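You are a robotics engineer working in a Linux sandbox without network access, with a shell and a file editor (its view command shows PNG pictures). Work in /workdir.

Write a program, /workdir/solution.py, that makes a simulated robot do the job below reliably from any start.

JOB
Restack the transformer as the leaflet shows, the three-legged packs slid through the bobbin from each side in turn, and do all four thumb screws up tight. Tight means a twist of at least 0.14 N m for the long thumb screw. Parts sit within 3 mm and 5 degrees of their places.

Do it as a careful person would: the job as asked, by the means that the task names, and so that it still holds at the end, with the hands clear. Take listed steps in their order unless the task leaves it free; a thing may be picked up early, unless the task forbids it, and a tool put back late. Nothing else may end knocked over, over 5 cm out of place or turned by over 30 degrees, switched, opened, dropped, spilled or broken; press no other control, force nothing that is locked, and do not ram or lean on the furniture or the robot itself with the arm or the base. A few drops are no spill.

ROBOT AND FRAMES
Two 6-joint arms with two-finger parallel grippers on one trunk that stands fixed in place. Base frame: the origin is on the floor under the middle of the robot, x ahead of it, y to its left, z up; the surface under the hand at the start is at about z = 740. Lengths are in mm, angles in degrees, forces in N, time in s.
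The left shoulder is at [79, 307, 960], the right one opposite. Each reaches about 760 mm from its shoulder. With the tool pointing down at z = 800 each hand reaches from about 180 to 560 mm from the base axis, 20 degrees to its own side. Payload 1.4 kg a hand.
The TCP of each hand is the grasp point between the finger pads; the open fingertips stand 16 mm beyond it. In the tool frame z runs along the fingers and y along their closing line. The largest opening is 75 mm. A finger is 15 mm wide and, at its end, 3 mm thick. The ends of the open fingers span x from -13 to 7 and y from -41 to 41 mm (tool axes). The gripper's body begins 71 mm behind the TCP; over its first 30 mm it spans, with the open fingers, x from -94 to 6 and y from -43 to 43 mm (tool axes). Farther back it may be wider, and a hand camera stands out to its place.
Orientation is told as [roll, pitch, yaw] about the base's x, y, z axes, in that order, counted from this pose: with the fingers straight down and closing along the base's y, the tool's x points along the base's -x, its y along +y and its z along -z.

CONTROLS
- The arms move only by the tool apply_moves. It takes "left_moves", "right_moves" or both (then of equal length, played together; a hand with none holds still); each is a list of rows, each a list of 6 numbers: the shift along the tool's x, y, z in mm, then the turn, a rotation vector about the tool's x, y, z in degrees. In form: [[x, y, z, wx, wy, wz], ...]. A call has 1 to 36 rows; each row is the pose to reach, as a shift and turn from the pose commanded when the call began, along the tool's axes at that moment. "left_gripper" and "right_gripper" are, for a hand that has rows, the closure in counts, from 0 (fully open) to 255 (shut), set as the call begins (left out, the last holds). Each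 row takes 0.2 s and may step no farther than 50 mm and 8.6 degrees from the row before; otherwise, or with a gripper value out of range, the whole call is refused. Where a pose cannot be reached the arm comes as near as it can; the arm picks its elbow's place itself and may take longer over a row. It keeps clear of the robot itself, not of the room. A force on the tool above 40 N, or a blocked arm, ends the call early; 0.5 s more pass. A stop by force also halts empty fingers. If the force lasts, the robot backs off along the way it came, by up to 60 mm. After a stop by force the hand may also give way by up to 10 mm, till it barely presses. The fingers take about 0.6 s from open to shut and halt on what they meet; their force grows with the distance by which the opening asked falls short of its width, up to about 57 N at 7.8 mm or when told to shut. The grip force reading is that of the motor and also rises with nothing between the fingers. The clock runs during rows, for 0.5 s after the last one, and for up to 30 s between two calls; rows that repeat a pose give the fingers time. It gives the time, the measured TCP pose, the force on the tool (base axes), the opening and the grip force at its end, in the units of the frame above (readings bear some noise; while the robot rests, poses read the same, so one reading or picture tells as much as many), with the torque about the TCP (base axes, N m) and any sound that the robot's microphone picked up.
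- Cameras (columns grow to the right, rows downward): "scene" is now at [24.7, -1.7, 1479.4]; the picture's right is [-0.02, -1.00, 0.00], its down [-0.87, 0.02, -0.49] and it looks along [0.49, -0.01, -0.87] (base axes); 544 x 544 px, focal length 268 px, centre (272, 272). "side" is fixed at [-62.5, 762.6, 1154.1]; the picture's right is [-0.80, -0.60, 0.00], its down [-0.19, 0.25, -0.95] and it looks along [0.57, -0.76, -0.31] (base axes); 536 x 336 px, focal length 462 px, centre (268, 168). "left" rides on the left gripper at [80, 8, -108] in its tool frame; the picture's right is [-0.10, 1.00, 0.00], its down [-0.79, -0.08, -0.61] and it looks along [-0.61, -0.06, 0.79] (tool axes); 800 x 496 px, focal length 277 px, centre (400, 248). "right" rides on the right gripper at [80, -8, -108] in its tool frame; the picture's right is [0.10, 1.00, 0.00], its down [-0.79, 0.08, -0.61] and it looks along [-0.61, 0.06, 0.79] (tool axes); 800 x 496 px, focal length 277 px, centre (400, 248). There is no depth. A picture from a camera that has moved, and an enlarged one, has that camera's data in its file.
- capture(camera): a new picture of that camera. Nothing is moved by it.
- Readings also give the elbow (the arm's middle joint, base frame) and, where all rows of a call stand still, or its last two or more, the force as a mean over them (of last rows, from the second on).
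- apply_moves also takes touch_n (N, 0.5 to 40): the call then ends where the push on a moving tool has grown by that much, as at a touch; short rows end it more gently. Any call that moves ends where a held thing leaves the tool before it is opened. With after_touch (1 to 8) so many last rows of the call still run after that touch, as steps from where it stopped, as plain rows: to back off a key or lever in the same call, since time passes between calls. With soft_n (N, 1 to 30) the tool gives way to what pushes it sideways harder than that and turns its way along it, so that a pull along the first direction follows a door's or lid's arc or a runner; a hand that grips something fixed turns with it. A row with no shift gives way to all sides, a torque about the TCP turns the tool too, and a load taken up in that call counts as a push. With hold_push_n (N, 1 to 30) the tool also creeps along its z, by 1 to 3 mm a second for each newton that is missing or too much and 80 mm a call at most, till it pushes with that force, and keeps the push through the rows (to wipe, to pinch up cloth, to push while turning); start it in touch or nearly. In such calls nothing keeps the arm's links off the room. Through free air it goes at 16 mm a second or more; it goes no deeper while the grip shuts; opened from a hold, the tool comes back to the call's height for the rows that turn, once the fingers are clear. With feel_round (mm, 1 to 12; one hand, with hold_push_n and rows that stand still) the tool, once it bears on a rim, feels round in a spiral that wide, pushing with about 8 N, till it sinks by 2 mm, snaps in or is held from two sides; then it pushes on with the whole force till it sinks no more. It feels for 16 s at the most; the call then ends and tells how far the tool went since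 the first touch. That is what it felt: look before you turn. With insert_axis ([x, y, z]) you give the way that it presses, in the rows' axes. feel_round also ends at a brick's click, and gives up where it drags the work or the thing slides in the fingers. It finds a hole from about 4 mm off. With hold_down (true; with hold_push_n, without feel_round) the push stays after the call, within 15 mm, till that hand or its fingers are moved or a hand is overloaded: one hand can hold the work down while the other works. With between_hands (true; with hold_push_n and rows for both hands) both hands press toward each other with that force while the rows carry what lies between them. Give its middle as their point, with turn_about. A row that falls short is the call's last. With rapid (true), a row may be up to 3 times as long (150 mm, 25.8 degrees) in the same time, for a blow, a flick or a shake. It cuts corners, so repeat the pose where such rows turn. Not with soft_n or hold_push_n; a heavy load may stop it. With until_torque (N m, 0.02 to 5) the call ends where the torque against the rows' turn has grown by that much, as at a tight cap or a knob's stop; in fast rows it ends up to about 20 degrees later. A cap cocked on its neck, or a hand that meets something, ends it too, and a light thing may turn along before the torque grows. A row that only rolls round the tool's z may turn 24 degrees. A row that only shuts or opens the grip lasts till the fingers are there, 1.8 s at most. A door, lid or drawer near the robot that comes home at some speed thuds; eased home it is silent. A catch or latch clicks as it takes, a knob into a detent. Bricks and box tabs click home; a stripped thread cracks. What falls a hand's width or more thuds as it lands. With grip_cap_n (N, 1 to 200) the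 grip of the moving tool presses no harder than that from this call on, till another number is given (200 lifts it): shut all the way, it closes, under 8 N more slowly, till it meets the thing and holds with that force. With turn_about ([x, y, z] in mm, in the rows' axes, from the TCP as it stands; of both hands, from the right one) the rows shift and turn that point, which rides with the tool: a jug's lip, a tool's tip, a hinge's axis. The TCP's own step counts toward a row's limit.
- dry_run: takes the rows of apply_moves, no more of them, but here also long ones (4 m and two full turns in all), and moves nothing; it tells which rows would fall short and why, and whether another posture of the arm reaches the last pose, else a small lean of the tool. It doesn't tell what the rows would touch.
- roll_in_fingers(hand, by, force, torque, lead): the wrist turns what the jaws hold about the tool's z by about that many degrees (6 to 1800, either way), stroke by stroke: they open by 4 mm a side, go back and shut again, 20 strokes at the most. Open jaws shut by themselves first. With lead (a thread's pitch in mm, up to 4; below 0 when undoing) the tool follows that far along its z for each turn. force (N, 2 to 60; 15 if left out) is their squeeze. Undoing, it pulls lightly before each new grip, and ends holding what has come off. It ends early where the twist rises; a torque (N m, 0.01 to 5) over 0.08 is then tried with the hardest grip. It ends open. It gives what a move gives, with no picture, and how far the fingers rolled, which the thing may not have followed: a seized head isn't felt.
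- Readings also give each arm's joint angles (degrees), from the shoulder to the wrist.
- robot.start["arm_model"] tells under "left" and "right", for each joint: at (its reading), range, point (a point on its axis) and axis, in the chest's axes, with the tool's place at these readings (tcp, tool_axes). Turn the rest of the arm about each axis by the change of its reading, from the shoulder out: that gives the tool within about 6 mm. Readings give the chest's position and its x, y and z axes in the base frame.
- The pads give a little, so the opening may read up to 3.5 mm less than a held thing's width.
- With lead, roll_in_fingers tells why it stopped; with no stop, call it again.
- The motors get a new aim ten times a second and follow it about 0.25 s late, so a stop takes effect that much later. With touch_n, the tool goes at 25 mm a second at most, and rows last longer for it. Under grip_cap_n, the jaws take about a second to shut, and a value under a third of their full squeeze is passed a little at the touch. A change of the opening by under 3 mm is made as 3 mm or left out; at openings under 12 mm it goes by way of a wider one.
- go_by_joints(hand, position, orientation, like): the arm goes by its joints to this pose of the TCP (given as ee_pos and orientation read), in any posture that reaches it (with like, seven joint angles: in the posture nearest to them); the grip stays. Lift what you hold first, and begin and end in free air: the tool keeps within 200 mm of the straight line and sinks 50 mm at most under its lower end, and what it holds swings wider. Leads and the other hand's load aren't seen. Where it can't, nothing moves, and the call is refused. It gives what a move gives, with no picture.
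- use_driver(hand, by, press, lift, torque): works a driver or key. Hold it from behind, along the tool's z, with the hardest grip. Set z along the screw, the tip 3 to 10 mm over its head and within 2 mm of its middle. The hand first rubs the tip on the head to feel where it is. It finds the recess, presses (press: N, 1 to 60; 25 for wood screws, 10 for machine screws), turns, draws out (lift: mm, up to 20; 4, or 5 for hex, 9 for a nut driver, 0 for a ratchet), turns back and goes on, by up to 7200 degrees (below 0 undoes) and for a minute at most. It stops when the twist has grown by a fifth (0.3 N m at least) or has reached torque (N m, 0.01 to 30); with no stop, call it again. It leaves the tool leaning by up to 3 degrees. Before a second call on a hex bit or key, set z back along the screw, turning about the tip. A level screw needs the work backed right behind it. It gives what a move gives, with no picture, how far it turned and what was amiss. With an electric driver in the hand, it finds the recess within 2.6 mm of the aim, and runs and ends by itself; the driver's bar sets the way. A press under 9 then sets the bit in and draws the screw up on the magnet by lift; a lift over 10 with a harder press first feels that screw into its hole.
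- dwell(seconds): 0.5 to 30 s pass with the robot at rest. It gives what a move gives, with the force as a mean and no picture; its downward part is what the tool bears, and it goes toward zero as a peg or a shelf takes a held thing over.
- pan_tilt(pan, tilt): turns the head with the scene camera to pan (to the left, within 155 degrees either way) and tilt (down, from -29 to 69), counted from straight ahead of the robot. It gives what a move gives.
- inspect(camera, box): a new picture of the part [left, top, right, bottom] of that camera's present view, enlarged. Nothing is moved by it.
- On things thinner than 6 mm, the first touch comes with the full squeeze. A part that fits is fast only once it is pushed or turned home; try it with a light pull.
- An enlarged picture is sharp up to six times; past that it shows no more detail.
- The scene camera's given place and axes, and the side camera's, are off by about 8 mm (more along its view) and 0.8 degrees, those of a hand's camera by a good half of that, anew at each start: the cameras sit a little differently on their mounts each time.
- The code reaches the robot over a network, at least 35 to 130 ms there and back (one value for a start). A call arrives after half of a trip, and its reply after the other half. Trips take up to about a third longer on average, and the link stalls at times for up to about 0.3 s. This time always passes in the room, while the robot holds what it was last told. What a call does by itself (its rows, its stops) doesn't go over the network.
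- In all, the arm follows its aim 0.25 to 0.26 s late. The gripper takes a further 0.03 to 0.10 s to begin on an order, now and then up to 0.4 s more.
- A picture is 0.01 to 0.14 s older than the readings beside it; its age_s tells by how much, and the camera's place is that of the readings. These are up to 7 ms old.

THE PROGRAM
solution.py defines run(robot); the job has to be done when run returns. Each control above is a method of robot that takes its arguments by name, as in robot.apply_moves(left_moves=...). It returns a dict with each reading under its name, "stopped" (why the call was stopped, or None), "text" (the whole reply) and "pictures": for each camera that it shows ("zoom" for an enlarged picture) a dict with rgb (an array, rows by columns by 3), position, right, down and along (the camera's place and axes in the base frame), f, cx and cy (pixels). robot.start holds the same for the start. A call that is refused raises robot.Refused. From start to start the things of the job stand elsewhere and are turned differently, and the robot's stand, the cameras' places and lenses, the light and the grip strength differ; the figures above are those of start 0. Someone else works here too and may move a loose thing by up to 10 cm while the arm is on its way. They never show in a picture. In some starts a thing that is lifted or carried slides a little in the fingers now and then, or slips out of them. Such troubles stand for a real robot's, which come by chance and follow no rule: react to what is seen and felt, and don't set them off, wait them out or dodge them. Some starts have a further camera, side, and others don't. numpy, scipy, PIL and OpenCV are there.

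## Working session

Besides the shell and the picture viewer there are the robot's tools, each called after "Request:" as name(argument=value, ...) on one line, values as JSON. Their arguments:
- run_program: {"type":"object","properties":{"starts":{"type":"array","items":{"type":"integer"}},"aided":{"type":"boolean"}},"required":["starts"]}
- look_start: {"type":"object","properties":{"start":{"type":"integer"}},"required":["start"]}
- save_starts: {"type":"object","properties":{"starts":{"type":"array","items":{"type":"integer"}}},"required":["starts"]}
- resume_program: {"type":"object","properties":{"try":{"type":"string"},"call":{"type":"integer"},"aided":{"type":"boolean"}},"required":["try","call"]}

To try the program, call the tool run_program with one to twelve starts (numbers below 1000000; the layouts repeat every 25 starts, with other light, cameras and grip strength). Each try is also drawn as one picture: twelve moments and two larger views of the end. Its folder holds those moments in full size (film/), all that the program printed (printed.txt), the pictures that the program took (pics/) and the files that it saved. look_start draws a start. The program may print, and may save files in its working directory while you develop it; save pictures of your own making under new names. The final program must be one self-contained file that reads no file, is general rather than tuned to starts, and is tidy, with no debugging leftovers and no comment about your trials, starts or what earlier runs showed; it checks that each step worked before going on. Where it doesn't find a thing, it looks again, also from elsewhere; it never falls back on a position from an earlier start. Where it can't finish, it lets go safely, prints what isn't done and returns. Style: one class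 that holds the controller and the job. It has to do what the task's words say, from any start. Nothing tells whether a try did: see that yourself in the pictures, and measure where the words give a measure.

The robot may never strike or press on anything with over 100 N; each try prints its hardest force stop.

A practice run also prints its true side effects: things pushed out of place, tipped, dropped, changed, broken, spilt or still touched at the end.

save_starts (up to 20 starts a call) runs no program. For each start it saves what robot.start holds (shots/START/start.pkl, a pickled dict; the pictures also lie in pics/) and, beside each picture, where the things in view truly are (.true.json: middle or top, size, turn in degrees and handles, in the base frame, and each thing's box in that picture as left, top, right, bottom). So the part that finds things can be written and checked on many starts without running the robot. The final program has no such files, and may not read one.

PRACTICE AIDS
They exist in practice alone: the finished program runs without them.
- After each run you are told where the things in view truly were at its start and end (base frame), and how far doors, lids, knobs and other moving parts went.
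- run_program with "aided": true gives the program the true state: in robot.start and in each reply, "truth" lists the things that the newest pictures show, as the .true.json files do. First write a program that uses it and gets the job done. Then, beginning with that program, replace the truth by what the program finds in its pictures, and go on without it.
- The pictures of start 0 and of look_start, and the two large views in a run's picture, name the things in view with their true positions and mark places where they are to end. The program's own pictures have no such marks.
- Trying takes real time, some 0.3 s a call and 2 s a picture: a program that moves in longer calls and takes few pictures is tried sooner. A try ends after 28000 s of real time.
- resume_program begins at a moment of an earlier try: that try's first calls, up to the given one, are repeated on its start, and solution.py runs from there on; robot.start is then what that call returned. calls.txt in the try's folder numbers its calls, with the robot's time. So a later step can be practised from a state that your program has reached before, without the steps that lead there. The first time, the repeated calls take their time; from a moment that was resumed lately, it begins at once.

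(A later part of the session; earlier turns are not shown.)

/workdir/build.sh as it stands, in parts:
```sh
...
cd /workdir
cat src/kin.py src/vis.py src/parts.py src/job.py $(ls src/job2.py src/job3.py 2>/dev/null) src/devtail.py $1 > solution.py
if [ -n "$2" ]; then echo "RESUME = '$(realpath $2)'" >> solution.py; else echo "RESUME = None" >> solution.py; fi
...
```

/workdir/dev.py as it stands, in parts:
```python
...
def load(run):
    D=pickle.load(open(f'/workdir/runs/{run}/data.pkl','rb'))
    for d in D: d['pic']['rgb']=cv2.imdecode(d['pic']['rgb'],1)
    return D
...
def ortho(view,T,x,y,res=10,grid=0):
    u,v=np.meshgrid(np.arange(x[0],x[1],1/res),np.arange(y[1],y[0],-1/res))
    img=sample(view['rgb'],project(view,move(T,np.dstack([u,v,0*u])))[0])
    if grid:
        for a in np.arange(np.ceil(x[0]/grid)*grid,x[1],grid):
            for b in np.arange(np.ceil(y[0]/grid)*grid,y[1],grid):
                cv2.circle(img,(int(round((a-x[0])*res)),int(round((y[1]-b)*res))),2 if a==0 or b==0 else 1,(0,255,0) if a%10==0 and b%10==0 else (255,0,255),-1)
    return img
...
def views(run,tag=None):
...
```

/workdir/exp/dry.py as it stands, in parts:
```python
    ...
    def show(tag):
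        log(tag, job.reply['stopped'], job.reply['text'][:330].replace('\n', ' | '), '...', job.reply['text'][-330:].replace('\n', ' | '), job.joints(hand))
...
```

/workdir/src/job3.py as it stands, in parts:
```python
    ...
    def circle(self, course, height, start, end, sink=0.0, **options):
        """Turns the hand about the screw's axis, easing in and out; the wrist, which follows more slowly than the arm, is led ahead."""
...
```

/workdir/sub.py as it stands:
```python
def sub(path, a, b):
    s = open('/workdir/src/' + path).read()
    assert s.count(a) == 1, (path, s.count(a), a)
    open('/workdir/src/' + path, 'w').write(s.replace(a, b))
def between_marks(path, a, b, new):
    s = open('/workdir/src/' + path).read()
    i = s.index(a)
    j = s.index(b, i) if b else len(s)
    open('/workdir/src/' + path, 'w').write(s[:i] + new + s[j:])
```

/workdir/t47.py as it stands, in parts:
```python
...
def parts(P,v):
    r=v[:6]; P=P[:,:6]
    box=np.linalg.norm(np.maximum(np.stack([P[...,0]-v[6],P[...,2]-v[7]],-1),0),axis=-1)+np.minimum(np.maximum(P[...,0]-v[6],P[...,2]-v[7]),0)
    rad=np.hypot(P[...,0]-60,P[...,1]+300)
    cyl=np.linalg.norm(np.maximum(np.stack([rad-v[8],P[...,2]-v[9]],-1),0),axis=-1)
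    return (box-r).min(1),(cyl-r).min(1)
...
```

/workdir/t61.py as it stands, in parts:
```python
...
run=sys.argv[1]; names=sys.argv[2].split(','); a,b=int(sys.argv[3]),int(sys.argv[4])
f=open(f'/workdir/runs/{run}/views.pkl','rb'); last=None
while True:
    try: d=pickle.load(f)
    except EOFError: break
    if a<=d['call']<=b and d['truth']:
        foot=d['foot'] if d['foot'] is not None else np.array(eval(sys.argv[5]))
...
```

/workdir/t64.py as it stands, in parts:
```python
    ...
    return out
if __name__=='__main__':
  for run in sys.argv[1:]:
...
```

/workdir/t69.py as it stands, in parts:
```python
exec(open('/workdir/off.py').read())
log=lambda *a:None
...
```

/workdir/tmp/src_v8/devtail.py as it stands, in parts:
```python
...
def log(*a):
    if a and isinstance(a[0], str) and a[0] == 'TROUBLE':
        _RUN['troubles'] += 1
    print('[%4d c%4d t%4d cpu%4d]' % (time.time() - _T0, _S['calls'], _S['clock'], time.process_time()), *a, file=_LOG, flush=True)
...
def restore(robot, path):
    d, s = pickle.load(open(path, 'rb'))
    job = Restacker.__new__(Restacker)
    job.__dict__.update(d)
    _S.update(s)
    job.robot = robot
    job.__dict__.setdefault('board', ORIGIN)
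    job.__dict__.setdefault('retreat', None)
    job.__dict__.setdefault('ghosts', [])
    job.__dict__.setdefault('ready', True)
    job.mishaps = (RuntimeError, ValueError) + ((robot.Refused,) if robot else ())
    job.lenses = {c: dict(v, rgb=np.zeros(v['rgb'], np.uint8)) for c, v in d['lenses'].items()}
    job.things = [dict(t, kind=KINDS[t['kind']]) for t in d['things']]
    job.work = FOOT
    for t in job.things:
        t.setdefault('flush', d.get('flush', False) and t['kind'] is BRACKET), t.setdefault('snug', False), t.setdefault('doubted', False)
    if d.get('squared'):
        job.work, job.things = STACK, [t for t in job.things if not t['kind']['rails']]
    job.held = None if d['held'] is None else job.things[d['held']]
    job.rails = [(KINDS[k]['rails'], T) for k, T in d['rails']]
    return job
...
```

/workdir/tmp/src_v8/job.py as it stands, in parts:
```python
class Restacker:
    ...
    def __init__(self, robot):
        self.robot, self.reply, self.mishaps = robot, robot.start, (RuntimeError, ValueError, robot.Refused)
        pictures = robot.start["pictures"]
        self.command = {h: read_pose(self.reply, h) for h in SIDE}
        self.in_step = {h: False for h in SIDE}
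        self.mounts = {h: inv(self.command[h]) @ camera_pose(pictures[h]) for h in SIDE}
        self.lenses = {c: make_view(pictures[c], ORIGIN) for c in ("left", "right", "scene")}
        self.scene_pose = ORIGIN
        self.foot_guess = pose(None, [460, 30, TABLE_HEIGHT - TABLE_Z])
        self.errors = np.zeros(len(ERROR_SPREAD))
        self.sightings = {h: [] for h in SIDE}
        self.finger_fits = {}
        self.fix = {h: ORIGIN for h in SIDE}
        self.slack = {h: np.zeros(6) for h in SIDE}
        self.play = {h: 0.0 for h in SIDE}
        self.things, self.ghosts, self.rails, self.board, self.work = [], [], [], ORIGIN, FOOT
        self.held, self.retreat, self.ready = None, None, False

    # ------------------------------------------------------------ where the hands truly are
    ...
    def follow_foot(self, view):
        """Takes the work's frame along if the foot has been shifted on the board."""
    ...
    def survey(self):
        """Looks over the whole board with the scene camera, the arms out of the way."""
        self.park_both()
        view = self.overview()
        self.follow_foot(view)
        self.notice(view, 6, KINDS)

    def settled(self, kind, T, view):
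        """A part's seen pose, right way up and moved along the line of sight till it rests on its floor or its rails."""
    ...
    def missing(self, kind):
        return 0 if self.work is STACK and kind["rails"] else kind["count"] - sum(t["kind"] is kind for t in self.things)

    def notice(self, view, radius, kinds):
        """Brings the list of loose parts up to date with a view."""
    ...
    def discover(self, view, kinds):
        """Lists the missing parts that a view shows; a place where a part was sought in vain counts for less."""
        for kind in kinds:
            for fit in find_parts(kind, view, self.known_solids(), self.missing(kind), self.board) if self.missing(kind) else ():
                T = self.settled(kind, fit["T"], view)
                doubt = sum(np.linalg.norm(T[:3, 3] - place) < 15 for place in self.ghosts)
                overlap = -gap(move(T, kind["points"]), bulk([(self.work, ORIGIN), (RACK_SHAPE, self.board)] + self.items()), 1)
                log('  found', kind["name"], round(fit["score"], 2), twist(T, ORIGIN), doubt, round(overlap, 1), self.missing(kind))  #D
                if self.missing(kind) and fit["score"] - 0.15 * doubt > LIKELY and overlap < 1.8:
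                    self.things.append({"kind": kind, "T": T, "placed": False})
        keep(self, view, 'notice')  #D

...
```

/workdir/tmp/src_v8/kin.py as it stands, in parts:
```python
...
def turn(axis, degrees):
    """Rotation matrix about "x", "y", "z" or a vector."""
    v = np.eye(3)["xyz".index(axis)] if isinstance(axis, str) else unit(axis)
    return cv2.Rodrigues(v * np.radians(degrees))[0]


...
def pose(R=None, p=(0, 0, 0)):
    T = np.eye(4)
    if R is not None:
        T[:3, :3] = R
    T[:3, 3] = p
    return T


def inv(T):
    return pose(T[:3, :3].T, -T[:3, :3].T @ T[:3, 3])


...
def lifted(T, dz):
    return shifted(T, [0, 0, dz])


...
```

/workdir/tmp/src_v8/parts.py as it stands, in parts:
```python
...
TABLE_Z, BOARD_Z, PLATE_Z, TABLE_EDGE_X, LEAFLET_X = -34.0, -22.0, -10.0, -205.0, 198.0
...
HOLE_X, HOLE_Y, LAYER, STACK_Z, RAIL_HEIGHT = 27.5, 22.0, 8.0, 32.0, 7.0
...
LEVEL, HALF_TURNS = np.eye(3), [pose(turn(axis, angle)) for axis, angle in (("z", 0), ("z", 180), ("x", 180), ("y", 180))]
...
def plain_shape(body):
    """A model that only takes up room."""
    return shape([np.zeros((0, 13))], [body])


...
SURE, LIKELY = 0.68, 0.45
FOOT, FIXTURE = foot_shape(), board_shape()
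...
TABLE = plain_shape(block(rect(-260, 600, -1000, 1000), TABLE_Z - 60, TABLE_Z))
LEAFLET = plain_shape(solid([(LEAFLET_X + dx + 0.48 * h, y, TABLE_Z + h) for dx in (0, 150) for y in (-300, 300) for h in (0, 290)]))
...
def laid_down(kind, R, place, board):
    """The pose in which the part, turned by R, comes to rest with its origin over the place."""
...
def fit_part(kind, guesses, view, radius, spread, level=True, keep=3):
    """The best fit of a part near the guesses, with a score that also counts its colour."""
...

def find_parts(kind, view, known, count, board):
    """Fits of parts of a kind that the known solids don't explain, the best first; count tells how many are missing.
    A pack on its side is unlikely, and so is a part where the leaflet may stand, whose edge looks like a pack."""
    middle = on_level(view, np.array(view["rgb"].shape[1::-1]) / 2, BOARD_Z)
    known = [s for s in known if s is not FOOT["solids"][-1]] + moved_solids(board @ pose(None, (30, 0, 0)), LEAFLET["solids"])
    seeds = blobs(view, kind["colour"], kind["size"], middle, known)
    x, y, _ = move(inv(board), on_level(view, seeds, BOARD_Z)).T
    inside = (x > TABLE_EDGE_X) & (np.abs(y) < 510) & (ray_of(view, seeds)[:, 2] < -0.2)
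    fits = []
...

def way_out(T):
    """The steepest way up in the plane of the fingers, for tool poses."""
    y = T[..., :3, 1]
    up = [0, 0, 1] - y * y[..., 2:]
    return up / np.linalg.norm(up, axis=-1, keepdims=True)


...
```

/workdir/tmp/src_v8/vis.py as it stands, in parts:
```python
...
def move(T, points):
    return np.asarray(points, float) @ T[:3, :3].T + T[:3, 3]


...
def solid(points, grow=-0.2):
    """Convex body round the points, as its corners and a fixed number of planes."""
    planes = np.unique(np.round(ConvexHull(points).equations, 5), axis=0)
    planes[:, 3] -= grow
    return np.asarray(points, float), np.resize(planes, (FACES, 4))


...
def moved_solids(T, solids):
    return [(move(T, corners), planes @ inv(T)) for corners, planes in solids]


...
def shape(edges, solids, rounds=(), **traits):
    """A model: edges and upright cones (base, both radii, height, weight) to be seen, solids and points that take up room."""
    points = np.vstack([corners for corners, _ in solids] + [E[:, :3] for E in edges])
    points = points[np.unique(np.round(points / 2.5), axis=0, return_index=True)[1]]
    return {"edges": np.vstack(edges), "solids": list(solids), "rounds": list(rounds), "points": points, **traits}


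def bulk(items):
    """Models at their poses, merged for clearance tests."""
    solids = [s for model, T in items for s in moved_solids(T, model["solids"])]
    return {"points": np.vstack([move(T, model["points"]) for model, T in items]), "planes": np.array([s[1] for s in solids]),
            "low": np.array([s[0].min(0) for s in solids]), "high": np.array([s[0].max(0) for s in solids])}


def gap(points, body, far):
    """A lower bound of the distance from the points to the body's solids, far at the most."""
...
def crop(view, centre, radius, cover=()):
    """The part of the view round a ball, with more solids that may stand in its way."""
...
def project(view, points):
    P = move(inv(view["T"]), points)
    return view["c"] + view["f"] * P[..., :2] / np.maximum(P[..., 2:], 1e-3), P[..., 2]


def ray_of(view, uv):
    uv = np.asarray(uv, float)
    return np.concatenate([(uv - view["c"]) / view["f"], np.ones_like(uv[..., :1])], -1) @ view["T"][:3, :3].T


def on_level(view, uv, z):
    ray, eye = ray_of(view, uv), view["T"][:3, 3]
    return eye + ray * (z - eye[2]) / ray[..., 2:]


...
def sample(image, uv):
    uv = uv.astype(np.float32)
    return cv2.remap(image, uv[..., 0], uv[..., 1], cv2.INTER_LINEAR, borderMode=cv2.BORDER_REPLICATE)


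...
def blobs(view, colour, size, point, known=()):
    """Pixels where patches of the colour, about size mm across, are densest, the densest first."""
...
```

View /workdir/tmp/a.png

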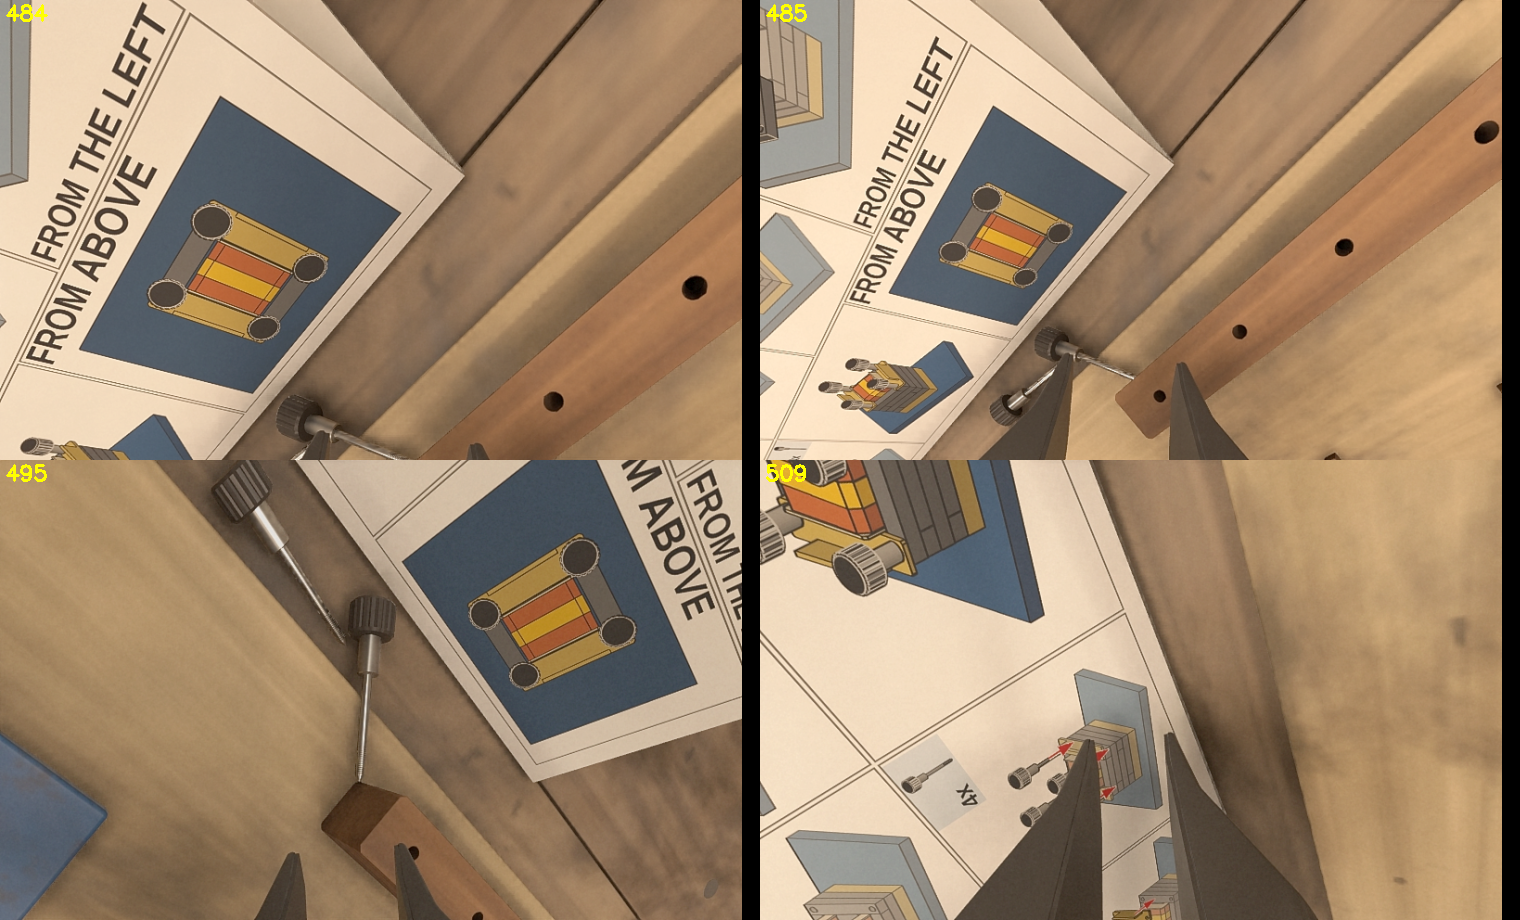

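```bash
cd /workdir; cat > t70.py <<'E'
exec(open('/workdir/off.py').read())
def first_view(run):
    with open(f'/workdir/runs/{run}/views.pkl','rb') as f:
        while True:
            d=pickle.load(f)
            if d['tag']=='notice':
                d['rgb']=cv2.imdecode(d['rgb'],1); d['cache']={}; return d
RUNS=[(glob.glob(f'/workdir/runs/043_start{s}') or glob.glob(f'/workdir/runs/035_start{s}') or sorted(glob.glob(f'/workdir/runs/0*_start{s}/views.pkl'))[-1:])[0].split('/')[3] for s in range(25)]
if __name__=='__main__':
    print(RUNS)
    ims=[]
    for run in RUNS:
        v=first_view(run)
        im=ortho(v,pose(turn('z',-90),(0,0,TABLE_Z)),(-380,380),(130,260),1).astype(np.uint8).copy()
        for x in (198,):
            im[260-x,::6]=(255,0,0)
        cv2.putText(im,run[-7:],(5,20),0,0.6,(255,255,0),2); ims.append(im)
    show(ims,2)
E
python3 t70.py; sed -n 1,75p src/vis.py
```

```text
['035_start0', '035_start1', '031_start2', '035_start3', '035_start4', '043_start5', '035_start6', '035_start7', '035_start8', '035_start9', '035_start10', '032_start11', '035_start12', '035_start13', '043_start14', '043_start15', '043_start16', '043_start17', '043_start18', '043_start19', '043_start20', '043_start21', '043_start22', '043_start23', '043_start24']


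# ---------------------------------------------------------------- shapes
FACES = 16


def move(T, points):
    return np.asarray(points, float) @ T[:3, :3].T + T[:3, 3]


def rect(x0, x1, y0, y1):
    return [(x0, y0), (x1, y0), (x1, y1), (x0, y1)]


def circle(x, y, r, n=12):
    a = np.arange(n) * 2 * np.pi / n
    return np.c_[x + r * np.cos(a), y + r * np.sin(a)]


def solid(points, grow=-0.2):
    """Convex body round the points, as its corners and a fixed number of planes."""
    planes = np.unique(np.round(ConvexHull(points).equations, 5), axis=0)
    planes[:, 3] -= grow
    return np.asarray(points, float), np.resize(planes, (FACES, 4))


def block(outline, z0, z1, grow=-0.2):
    return solid([(x, y, z) for x, y in outline for z in (z0, z1)], grow)


def moved_solids(T, solids):
    return [(move(T, corners), planes @ inv(T)) for corners, planes in solids]


def line(a, b, n1, n2, weight=1.0, gap=2.0):
    """Samples along an edge: point, direction, the two faces' normals, weight (under zero if it shows only as an outline)."""
    a, b = np.array(a, float), np.array(b, float)
    n = max(int(np.linalg.norm(b - a) / gap), 1)
    points = a + (b - a) * ((np.arange(n) + 0.5) / n)[:, None]
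    return np.c_[points, np.tile(np.r_[unit(b - a), n1, n2, weight], (n, 1))]


def prism(outline, z0, z1, top=1.0, bottom=0.5, upright=0.5, gap=2.0):
    """Edge samples of an upright prism; a clockwise outline makes a hole."""
    P = np.array(outline, float)
    normals = [np.r_[unit([b[1] - a[1], a[0] - b[0]]), 0] for a, b in zip(P, np.roll(P, -1, 0))]
    rows = []
    for i, (a, b) in enumerate(zip(P, np.roll(P, -1, 0))):
        rows += [line([*a, z1], [*b, z1], normals[i], (0, 0, 1), top, gap),
                 line([*a, z0], [*b, z0], normals[i], (0, 0, -1), bottom, gap),
                 line([*a, z0], [*a, z1], normals[i], normals[i - 1], upright, gap)]
    rows = np.vstack(rows)
    return rows[rows[:, 12] != 0]


def ring(x, y, z, r, up=1.0, weight=1.0, n=12):
    """Edge samples of a bore's mouth in a level face."""
    P = circle(0, 0, 1, n)
    face = np.tile([0, 0, up], (n, 1))
    return np.c_[P * r + [x, y], np.full(n, z), -P[:, 1], P[:, 0], np.zeros(n), face, face, np.full(n, weight)]


def moved_edges(T, E):
    R = T[:3, :3].T
    return np.c_[move(T, E[:, :3]), E[:, 3:6] @ R, E[:, 6:9] @ R, E[:, 9:12] @ R, E[:, 12]]


def rim(z, r, slants, weight, n):
    """Edge samples round the z axis, between two faces that slant by these degrees from facing outward to facing up."""
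    E = ring(0, 0, z, r, 1, weight, n)
    for k, a in zip((6, 9), np.radians(slants)):
        E[:, k:k + 3] = np.c_[E[:, :2] / r * np.cos(a), np.full(n, np.sin(a))]
    return E

Traceback (most recent call last):
  File "/workdir/t70.py", line 13, in <module>
    v=first_view(run)
  File "/workdir/t70.py", line 5, in first_view
    d=pickle.load(f)
EOFError: Ran out of input
```

View /workdir/tmp/a.png

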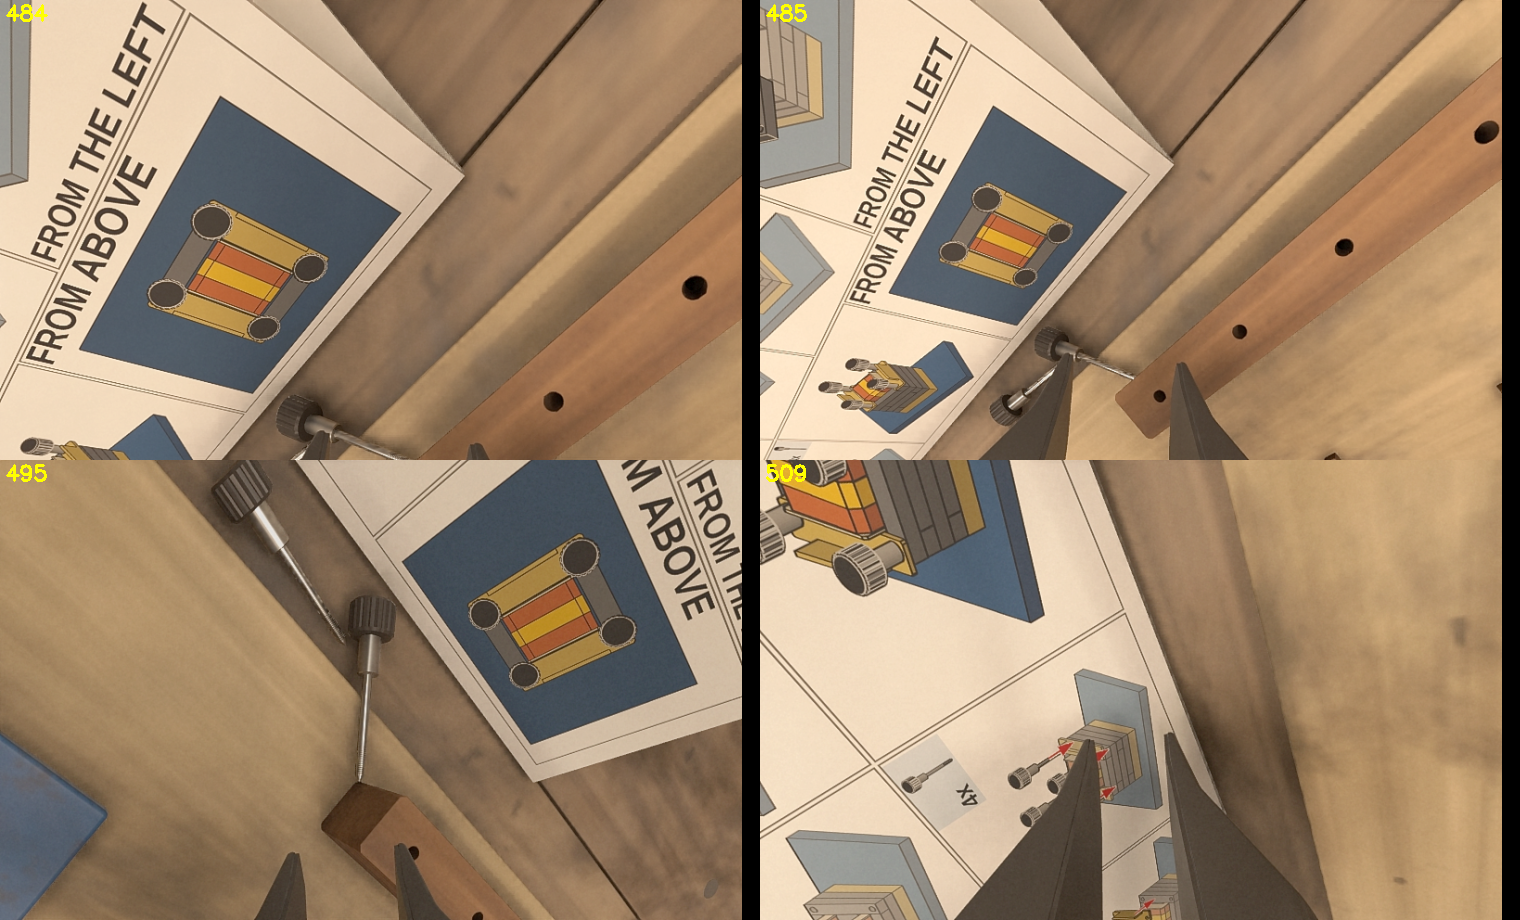

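```bash
cd /workdir; python3 - <<'E'
s=open('t70.py').read()
s=s.replace("            d=pickle.load(f)\n","            try: d=pickle.load(f)\n            except EOFError: return None\n")
s=s.replace("sorted(glob.glob(f'/workdir/runs/0*_start{s}/views.pkl'))[-1:]","[p for p in sorted(glob.glob(f'/workdir/runs/0*_start{s}/state_*_p1.pkl'))][-1:]")
s=s.replace("        v=first_view(run)\n","        v=first_view(run)\n        if v is None: print('none',run); continue\n")
open('t70.py','w').write(s)
E
python3 t70.py; sed -n 75,300p src/vis.py | grep -n "^def \|^    \"\"\"" | cut -c1-190
```

```text
['035_start0', '035_start1', '031_start2', '035_start3', '035_start4', '043_start5', '035_start6', '035_start7', '035_start8', '035_start9', '035_start10', '031_start11', '035_start12', '035_start13', '043_start14', '043_start15', '043_start16', '043_start17', '043_start18', '043_start19', '043_start20', '043_start21', '043_start22', '043_start23', '043_start24']
2:def shape(edges, solids, rounds=(), **traits):
3:    """A model: edges and upright cones (base, both radii, height, weight) to be seen, solids and points that take up room."""
9:def bulk(items):
10:    """Models at their poses, merged for clearance tests."""
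16:def gap(points, body, far):
17:    """A lower bound of the distance from the points to the body's solids, far at the most."""
25:def clearance(body, T, world, far=15.0):
31:def in_line(solids, eye, centre, radius):
32:    """The solids that may stand between the eye and a ball."""
42:def hidden(points, eye, solids):
43:    """Which points lie behind one of the solids, seen from the eye."""
55:def seen_edges(model, T, view):
56:    """The model's edge samples that the view should show, in the model's frame."""
79:def camera_pose(picture):
84:def make_view(picture, T, cover=()):
85:    """A picture with its camera's pose and the solids that stand in its way."""
91:def tints(rgb):
92:    """Redness, blueness and brightness, as logarithms."""
97:def crop(view, centre, radius, cover=()):
98:    """The part of the view round a ball, with more solids that may stand in its way."""
108:def project(view, points):
113:def ray_of(view, uv):
118:def on_level(view, uv, z):
123:def slopes(image, blur):
124:    """Colour gradients, relative to the brightness round about."""
130:def sample(image, uv):
135:def strength(g):
139:def edge_geometry(view, T, E):
147:def edge_offsets(view, uv, normal, reach):
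148:    """For each sample, how far along its normal the picture's edge lies (px), and how strong it is."""
166:def twist(T, T0):
167:    """Shift (mm) and turn (degrees) from T0 to T, in the outer axes."""
171:def twisted(T, d):
175:def refine(model, T, views, spread, prior=None, reaches=(1.6, 1.0, 0.6, 0.4, 0.3)):
176:    """Fits the model's pose to the pictures' edges; spread is the prior's 6 deviations or its information matrix.
212:def evidence(fit):
213:    """How many more of a fit's samples lie on edges than would by chance."""
217:def trusted(fit):
218:    """Whether a fit of the work is more than chance; the more samples it has, the smaller a share of them need match."""
222:def polish(model, fit, views, spread, prior):
223:    """Tries the fit's neighbours too, since a highlight or a shadow beside an edge can hold it."""
```

View /workdir/tmp/a.png

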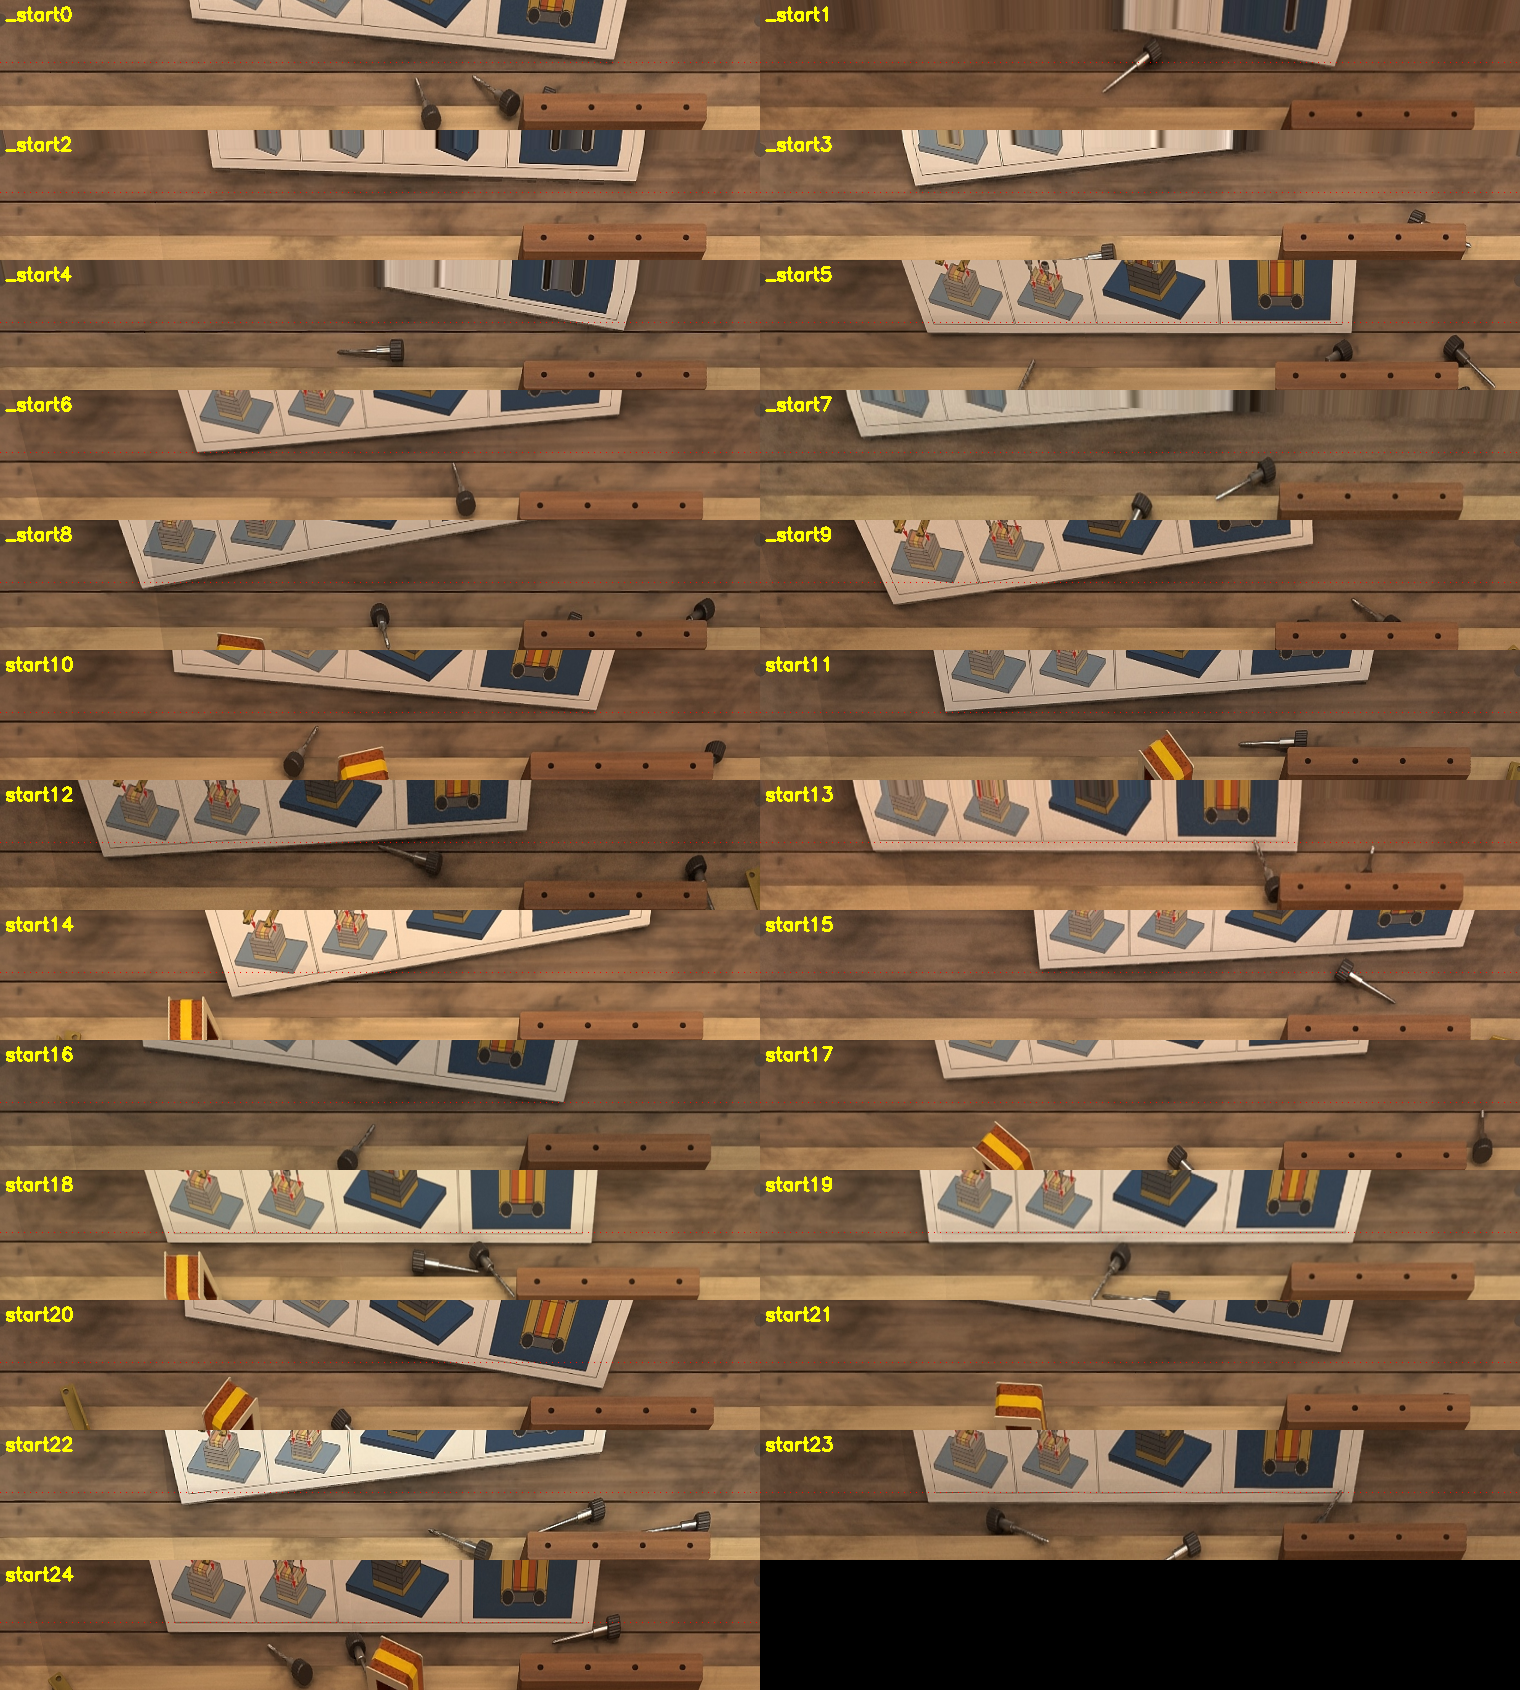

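```bash
cd /workdir; sed -n 75,165p src/vis.py; grep -n "LEAFLET" src/*.py | cut -c1-170
```

```text
def shape(edges, solids, rounds=(), **traits):
    """A model: edges and upright cones (base, both radii, height, weight) to be seen, solids and points that take up room."""
    points = np.vstack([corners for corners, _ in solids] + [E[:, :3] for E in edges])
    points = points[np.unique(np.round(points / 2.5), axis=0, return_index=True)[1]]
    return {"edges": np.vstack(edges), "solids": list(solids), "rounds": list(rounds), "points": points, **traits}


def bulk(items):
    """Models at their poses, merged for clearance tests."""
    solids = [s for model, T in items for s in moved_solids(T, model["solids"])]
    return {"points": np.vstack([move(T, model["points"]) for model, T in items]), "planes": np.array([s[1] for s in solids]),
            "low": np.array([s[0].min(0) for s in solids]), "high": np.array([s[0].max(0) for s in solids])}


def gap(points, body, far):
    """A lower bound of the distance from the points to the body's solids, far at the most."""
    near = ((points[:, None] > body["low"] - far) & (points[:, None] < body["high"] + far)).all(2)
    if not near.any():
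        return far
    points, planes = points[near.any(1)], body["planes"][near.any(0)].reshape(-1, 4)
    return min(far, float((points @ planes[:, :3].T + planes[:, 3]).reshape(len(points), -1, FACES).max(2).min()))


def clearance(body, T, world, far=15.0):
    points = move(inv(T), world["points"])
    points = points[((points > body["low"].min(0) - far) & (points < body["high"].max(0) + far)).all(1)]
    return min(gap(points, body, far), gap(move(T, body["points"]), world, far))


def in_line(solids, eye, centre, radius):
    """The solids that may stand between the eye and a ball."""
    kept = []
    for item in solids:
        middle = item[0].mean(0)
        share = np.clip((middle - eye) @ (centre - eye) / ((centre - eye) @ (centre - eye)), 0, 1)
        if np.linalg.norm(eye + share * (centre - eye) - middle) < np.linalg.norm(item[0] - middle, axis=1).max() + radius * share:
            kept.append(item)
    return kept


def hidden(points, eye, solids):
    """Which points lie behind one of the solids, seen from the eye."""
    if not len(solids) or not len(points):
        return np.zeros(len(points), bool)
    planes = np.concatenate([s[1] for s in solids])
    a = (points @ planes[:, :3].T + planes[:, 3]).reshape(len(points), -1, FACES)
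    b = (planes[:, :3] @ eye + planes[:, 3]).reshape(1, -1, FACES) - a
    t = -a / np.where(np.abs(b) < 1e-9, 1e-9, b)
    enter = np.where(b < 0, t, 0).max(2)
    leave = np.where(b >= 0, t, 1).min(2)
    return (enter < leave).any(1)


def seen_edges(model, T, view):
    """The model's edge samples that the view should show, in the model's frame."""
    eye = move(inv(T), view["T"][:3, 3])
    E = [model["edges"]]
    for base, r0, r1, height, weight in model["rounds"]:
        sight = eye - base
        tangent = (r0 + (r1 - r0) * sight[2] / height) / max(np.hypot(sight[0], sight[1]), 1)
        for sign in (1, -1) if abs(tangent) < 0.95 else ():
            out = turn("z", bearing(sight) + sign * np.degrees(np.arccos(tangent)))[:, 0]
            E.append(line(base + r0 * out, base + r1 * out + [0, 0, height], unit(sight), out, weight, min(1.2, height / 6)))
    E = np.vstack(E)
    ray = eye - E[:, :3]
    ray /= np.linalg.norm(ray, axis=1)[:, None]
    facing = np.c_[(ray * E[:, 6:9]).sum(1), (ray * E[:, 9:12]).sum(1)]
    E = E[(facing.max(1) > 0.08) & ((E[:, 12] > 0) | (facing.min(1) < 0))]
    E[:, 12] = np.abs(E[:, 12])
    uv, depth = project(view, move(T, E[:, :3]))
    h, w = view["rgb"].shape[:2]
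    E = E[(depth > 20) & (uv[:, 0] > 3) & (uv[:, 0] < w - 4) & (uv[:, 1] > 3) & (uv[:, 1] < h - 4)]
    E = E[~hidden(E[:, :3], eye, model["solids"])]
    return E[~hidden(move(T, E[:, :3]), view["T"][:3, 3], view["cover"])]


# ---------------------------------------------------------------- pictures
def camera_pose(picture):
    U, _, V = np.linalg.svd(np.array([picture["right"], picture["down"], picture["along"]], float).T)
    return pose(U @ V, picture["position"])


def make_view(picture, T, cover=()):
    """A picture with its camera's pose and the solids that stand in its way."""
    rgb = np.ascontiguousarray(picture["rgb"][:, :, :3])
    return {"rgb": rgb, "f": picture["f"], "c": np.array([picture["cx"], picture["cy"]]) - 0.5, "T": T, "cover": list(cover),
            "cast": np.median(tints(rgb[::8, ::8]).reshape(-1, 3), axis=0), "cache": {}}


def tints(rgb):
src/job.py:218:        farthest = max([LEAFLET_X - 10] + [move(inv(self.board) @ T, model["points"])[:, 0].max() for model, T in self.items(self.held)])
src/job.py:219:        items = [(model, lifted(self.board, -1.0)) for model in (TABLE, FIXTURE)] + [(LEAFLET, self.board @ pose(None, (farthest + 10 - LEAFLET_X, 0, 0)))]
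src/job.py:309:        uv = project(dict(self.lenses["scene"], T=self.scene_pose), move(self.board, [(x, y, BOARD_Z) for x in (TABLE_EDGE_X, LEAFLET_X + 55) for y in (-49
src/parts.py:4:TABLE_Z, BOARD_Z, PLATE_Z, TABLE_EDGE_X, LEAFLET_X = -34.0, -22.0, -10.0, -205.0, 198.0
src/parts.py:150:LEAFLET = plain_shape(solid([(LEAFLET_X + dx + 0.48 * h, y, TABLE_Z + h) for dx in (0, 150) for y in (-300, 300) for h in (0, 290)]))
src/parts.py:196:    known = [s for s in known if s is not FOOT["solids"][-1]] + moved_solids(board @ pose(None, (30, 0, 0)), LEAFLET["solids"])
src/parts.py:201:    for uv in [*seeds[inside & (x < LEAFLET_X)][:2 * count + 5], *seeds[inside & (x >= LEAFLET_X) & (x < LEAFLET_X + 45)][:4]]:
src/parts.py:211:                fit["score"] -= 0.15 * bool(kind["rails"] and not rise) + 0.05 * (fit["x"] > LEAFLET_X - 12)
src/parts.py:218:        if fit["score"] > LIKELY + 0.04 and fit["count"] > 35 and TABLE_EDGE_X < fit["x"] < LEAFLET_X + (-35 if kind["rails"] else 30):
```

```bash
cd /workdir; python3 - <<'E'
from sub import *
sub('parts.py','TABLE_EDGE_X, LEAFLET_X = -34.0, -22.0, -10.0, -205.0, 198.0','TABLE_EDGE_X, FAR_X = -34.0, -22.0, -10.0, -205.0, 260.0')
sub('parts.py','''LEAFLET = plain_shape(solid([(LEAFLET_X + dx + 0.48 * h, y, TABLE_Z + h) for dx in (0, 150) for y in (-300, 300) for h in (0, 290)]))''',
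'''LEAFLET = plain_shape(solid([(dx + 0.48 * h, y, h) for dx in (0, 150) for y in (-216, 216) for h in (0, 290)]))''')
between_marks('parts.py','def find_parts(','def way_out(','''def find_leaflet(view):
    """The pose of the middle of the standing leaflet's lower edge, which is the longest straight step from wood to white paper."""
    x, y = np.meshgrid(np.arange(145.0, FAR_X + 10), np.arange(-520.0, 521, 4), indexing="ij")
    blue, best = np.log(view["rgb"][:, :, 2].astype(np.float32) + 8), (0.4, pose(None, (FAR_X, 0, TABLE_Z)))
    for yaw in np.arange(-16, 16.1, 0.5):
        frame = pose(turn("z", yaw), (0, 0, TABLE_Z))
        uv = project(view, move(frame, np.dstack([x, y, 0 * x])))[0]
        paper, seen = sample(blue, uv), ((uv > 0) & (uv < blue.shape[::-1])).all(2)[12:]
        step = np.min([paper[10:-2], paper[11:-1]], 0) - np.max([paper[k:k - 12] for k in range(8)], 0)
        score = cv2.blur(np.where(seen, np.clip(step / 0.5 - 0.3, 0, 1) + 0.05 * step, 0.3), (105, 1))
        i, j = np.unravel_index(score.argmax(), score.shape)
        best = max(best, (score[i, j], frame @ pose(None, (x[i + 8, j], y[i, j], 0))), key=lambda item: item[0])
    return best[1]


def find_parts(kind, view, known, count, board, leaflet):
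    """Fits of parts of a kind that the known solids don't explain, the best first; count tells how many are missing.
    A pack on its side is unlikely, and nothing lies in the leaflet, whose edge and drawings look like parts."""
    middle = on_level(view, np.array(view["rgb"].shape[1::-1]) / 2, BOARD_Z)
    known = [s for s in known if s is not FOOT["solids"][-1]]
    seeds = blobs(view, kind["colour"], kind["size"], middle, known + moved_solids(leaflet @ pose(None, (4, 0, 0)), LEAFLET["solids"]))
    x, y, _ = move(inv(board), on_level(view, seeds, BOARD_Z)).T
    fits = []
    for uv in seeds[(x > TABLE_EDGE_X) & (x < FAR_X) & (np.abs(y) < 510) & (ray_of(view, seeds)[:, 2] < -0.2)][:2 * count + 7]:
        place, best = on_level(view, uv, BOARD_Z + 8), {"score": 0.0}
        part_view = crop(view, place, 100, known)
        for rest in kind["rests"]:
            if best["score"] < SURE:
                rise = RAIL_HEIGHT if kind["rails"] and rest is LEVEL else 0.0
                place = on_level(view, uv, laid_down(kind, rest, place, board)[2, 3] + rise)
                guesses = [lifted(laid_down(kind, turn("z", yaw) @ rest, place, board), rise) for yaw in np.arange(0, kind["period"], 7.5)]
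                fit = fit_part(kind, guesses, part_view, 0.4 * kind["size"] + 5, (8, 8, 3, 6, 6, 8))
                if fit["count"] > 35 and gap(move(fit["T"], kind["points"]), bulk([(LEAFLET, leaflet)]), 1) > -3:
                    best = max(best, dict(fit, score=fit["score"] - 0.15 * bool(kind["rails"] and not rise)), key=lambda item: item["score"])
        fits.append(best)
        if sum(fit["score"] > SURE for fit in fits) > count:
            break
    found = []
    for fit in sorted(fits, key=lambda item: -item["score"]):
        if fit["score"] > LIKELY + 0.04 and TABLE_EDGE_X < (inv(board) @ fit["T"])[0, 3] < FAR_X:
            if all(np.linalg.norm(fit["T"][:3, 3] - other["T"][:3, 3]) > 0.6 * kind["size"] for other in found):
                found.append(fit)
    return found


''')
sub('job.py','''        farthest = max([LEAFLET_X - 10] + [move(inv(self.board) @ T, model["points"])[:, 0].max() for model, T in self.items(self.held)])
        items = [(model, lifted(self.board, -1.0)) for model in (TABLE, FIXTURE)] + [(LEAFLET, self.board @ pose(None, (farthest + 10 - LEAFLET_X, 0, 0)))]
''','''        items = [(model, lifted(self.board, -1.0)) for model in (TABLE, FIXTURE)] + [(LEAFLET, self.board @ self.leaflet)]
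''')
sub('job.py','(TABLE_EDGE_X, LEAFLET_X + 55)','(TABLE_EDGE_X, FAR_X)')
sub('job.py','self.missing(kind), self.board) if','self.missing(kind), self.board, self.board @ self.leaflet) if')
sub('job.py','''        self.held, self.retreat, self.ready = None, None, False
''','''        self.leaflet = pose(None, (FAR_X - 80, 0, TABLE_Z))
        self.held, self.retreat, self.ready = None, None, False
''')
sub('job.py','''        self.follow_foot(view)
        self.notice(view, 6, KINDS)
''','''        self.follow_foot(view)
        self.leaflet = inv(self.board) @ find_leaflet(view)
        self.notice(view, 6, KINDS)
''')
sub('job.py','''            self.notice(view, 6, KINDS)
            self.rails''','''            self.leaflet = find_leaflet(view)
            self.notice(view, 6, KINDS)
            self.rails''')
sub('devtail.py',"    job.__dict__.setdefault('retreat', None)\n","    job.__dict__.setdefault('retreat', None)\n    job.__dict__.setdefault('leaflet', pose(None, (188, 0, TABLE_Z)))\n")
E
cat sub.py; cat > t71.py <<'E'
exec(open('/workdir/t70.py').read().split("if __name__")[0])
import pickle
ims=[]; out={}
for run in RUNS:
    v=first_view(run); t0=time.time(); L=find_leaflet(v); out[run]=L
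    im=ortho(v,pose(turn('z',-90),(0,0,TABLE_Z)),(-380,380),(130,260),1).astype(np.uint8).copy()
    for p in move(L,[(0,y,0) for y in np.linspace(-216,216,19)]): cv2.circle(im,(int(380-p[1]),int(260-p[0])),2,(0,255,0),-1)
    cv2.putText(im,run[-7:],(5,20),0,0.6,(255,255,0),2); ims.append(im)
print(time.time()-t0); pickle.dump(out,open('leaflets.pkl','wb'))
show(ims,2,0.7)
E
python3 t71.py
```

```text
def sub(path, a, b):
    s = open('/workdir/src/' + path).read()
    assert s.count(a) == 1, (path, s.count(a), a)
    open('/workdir/src/' + path, 'w').write(s.replace(a, b))
def between_marks(path, a, b, new):
    s = open('/workdir/src/' + path).read()
    i = s.index(a)
    j = s.index(b, i) if b else len(s)
    open('/workdir/src/' + path, 'w').write(s[:i] + new + s[j:])
0.31136608123779297
```

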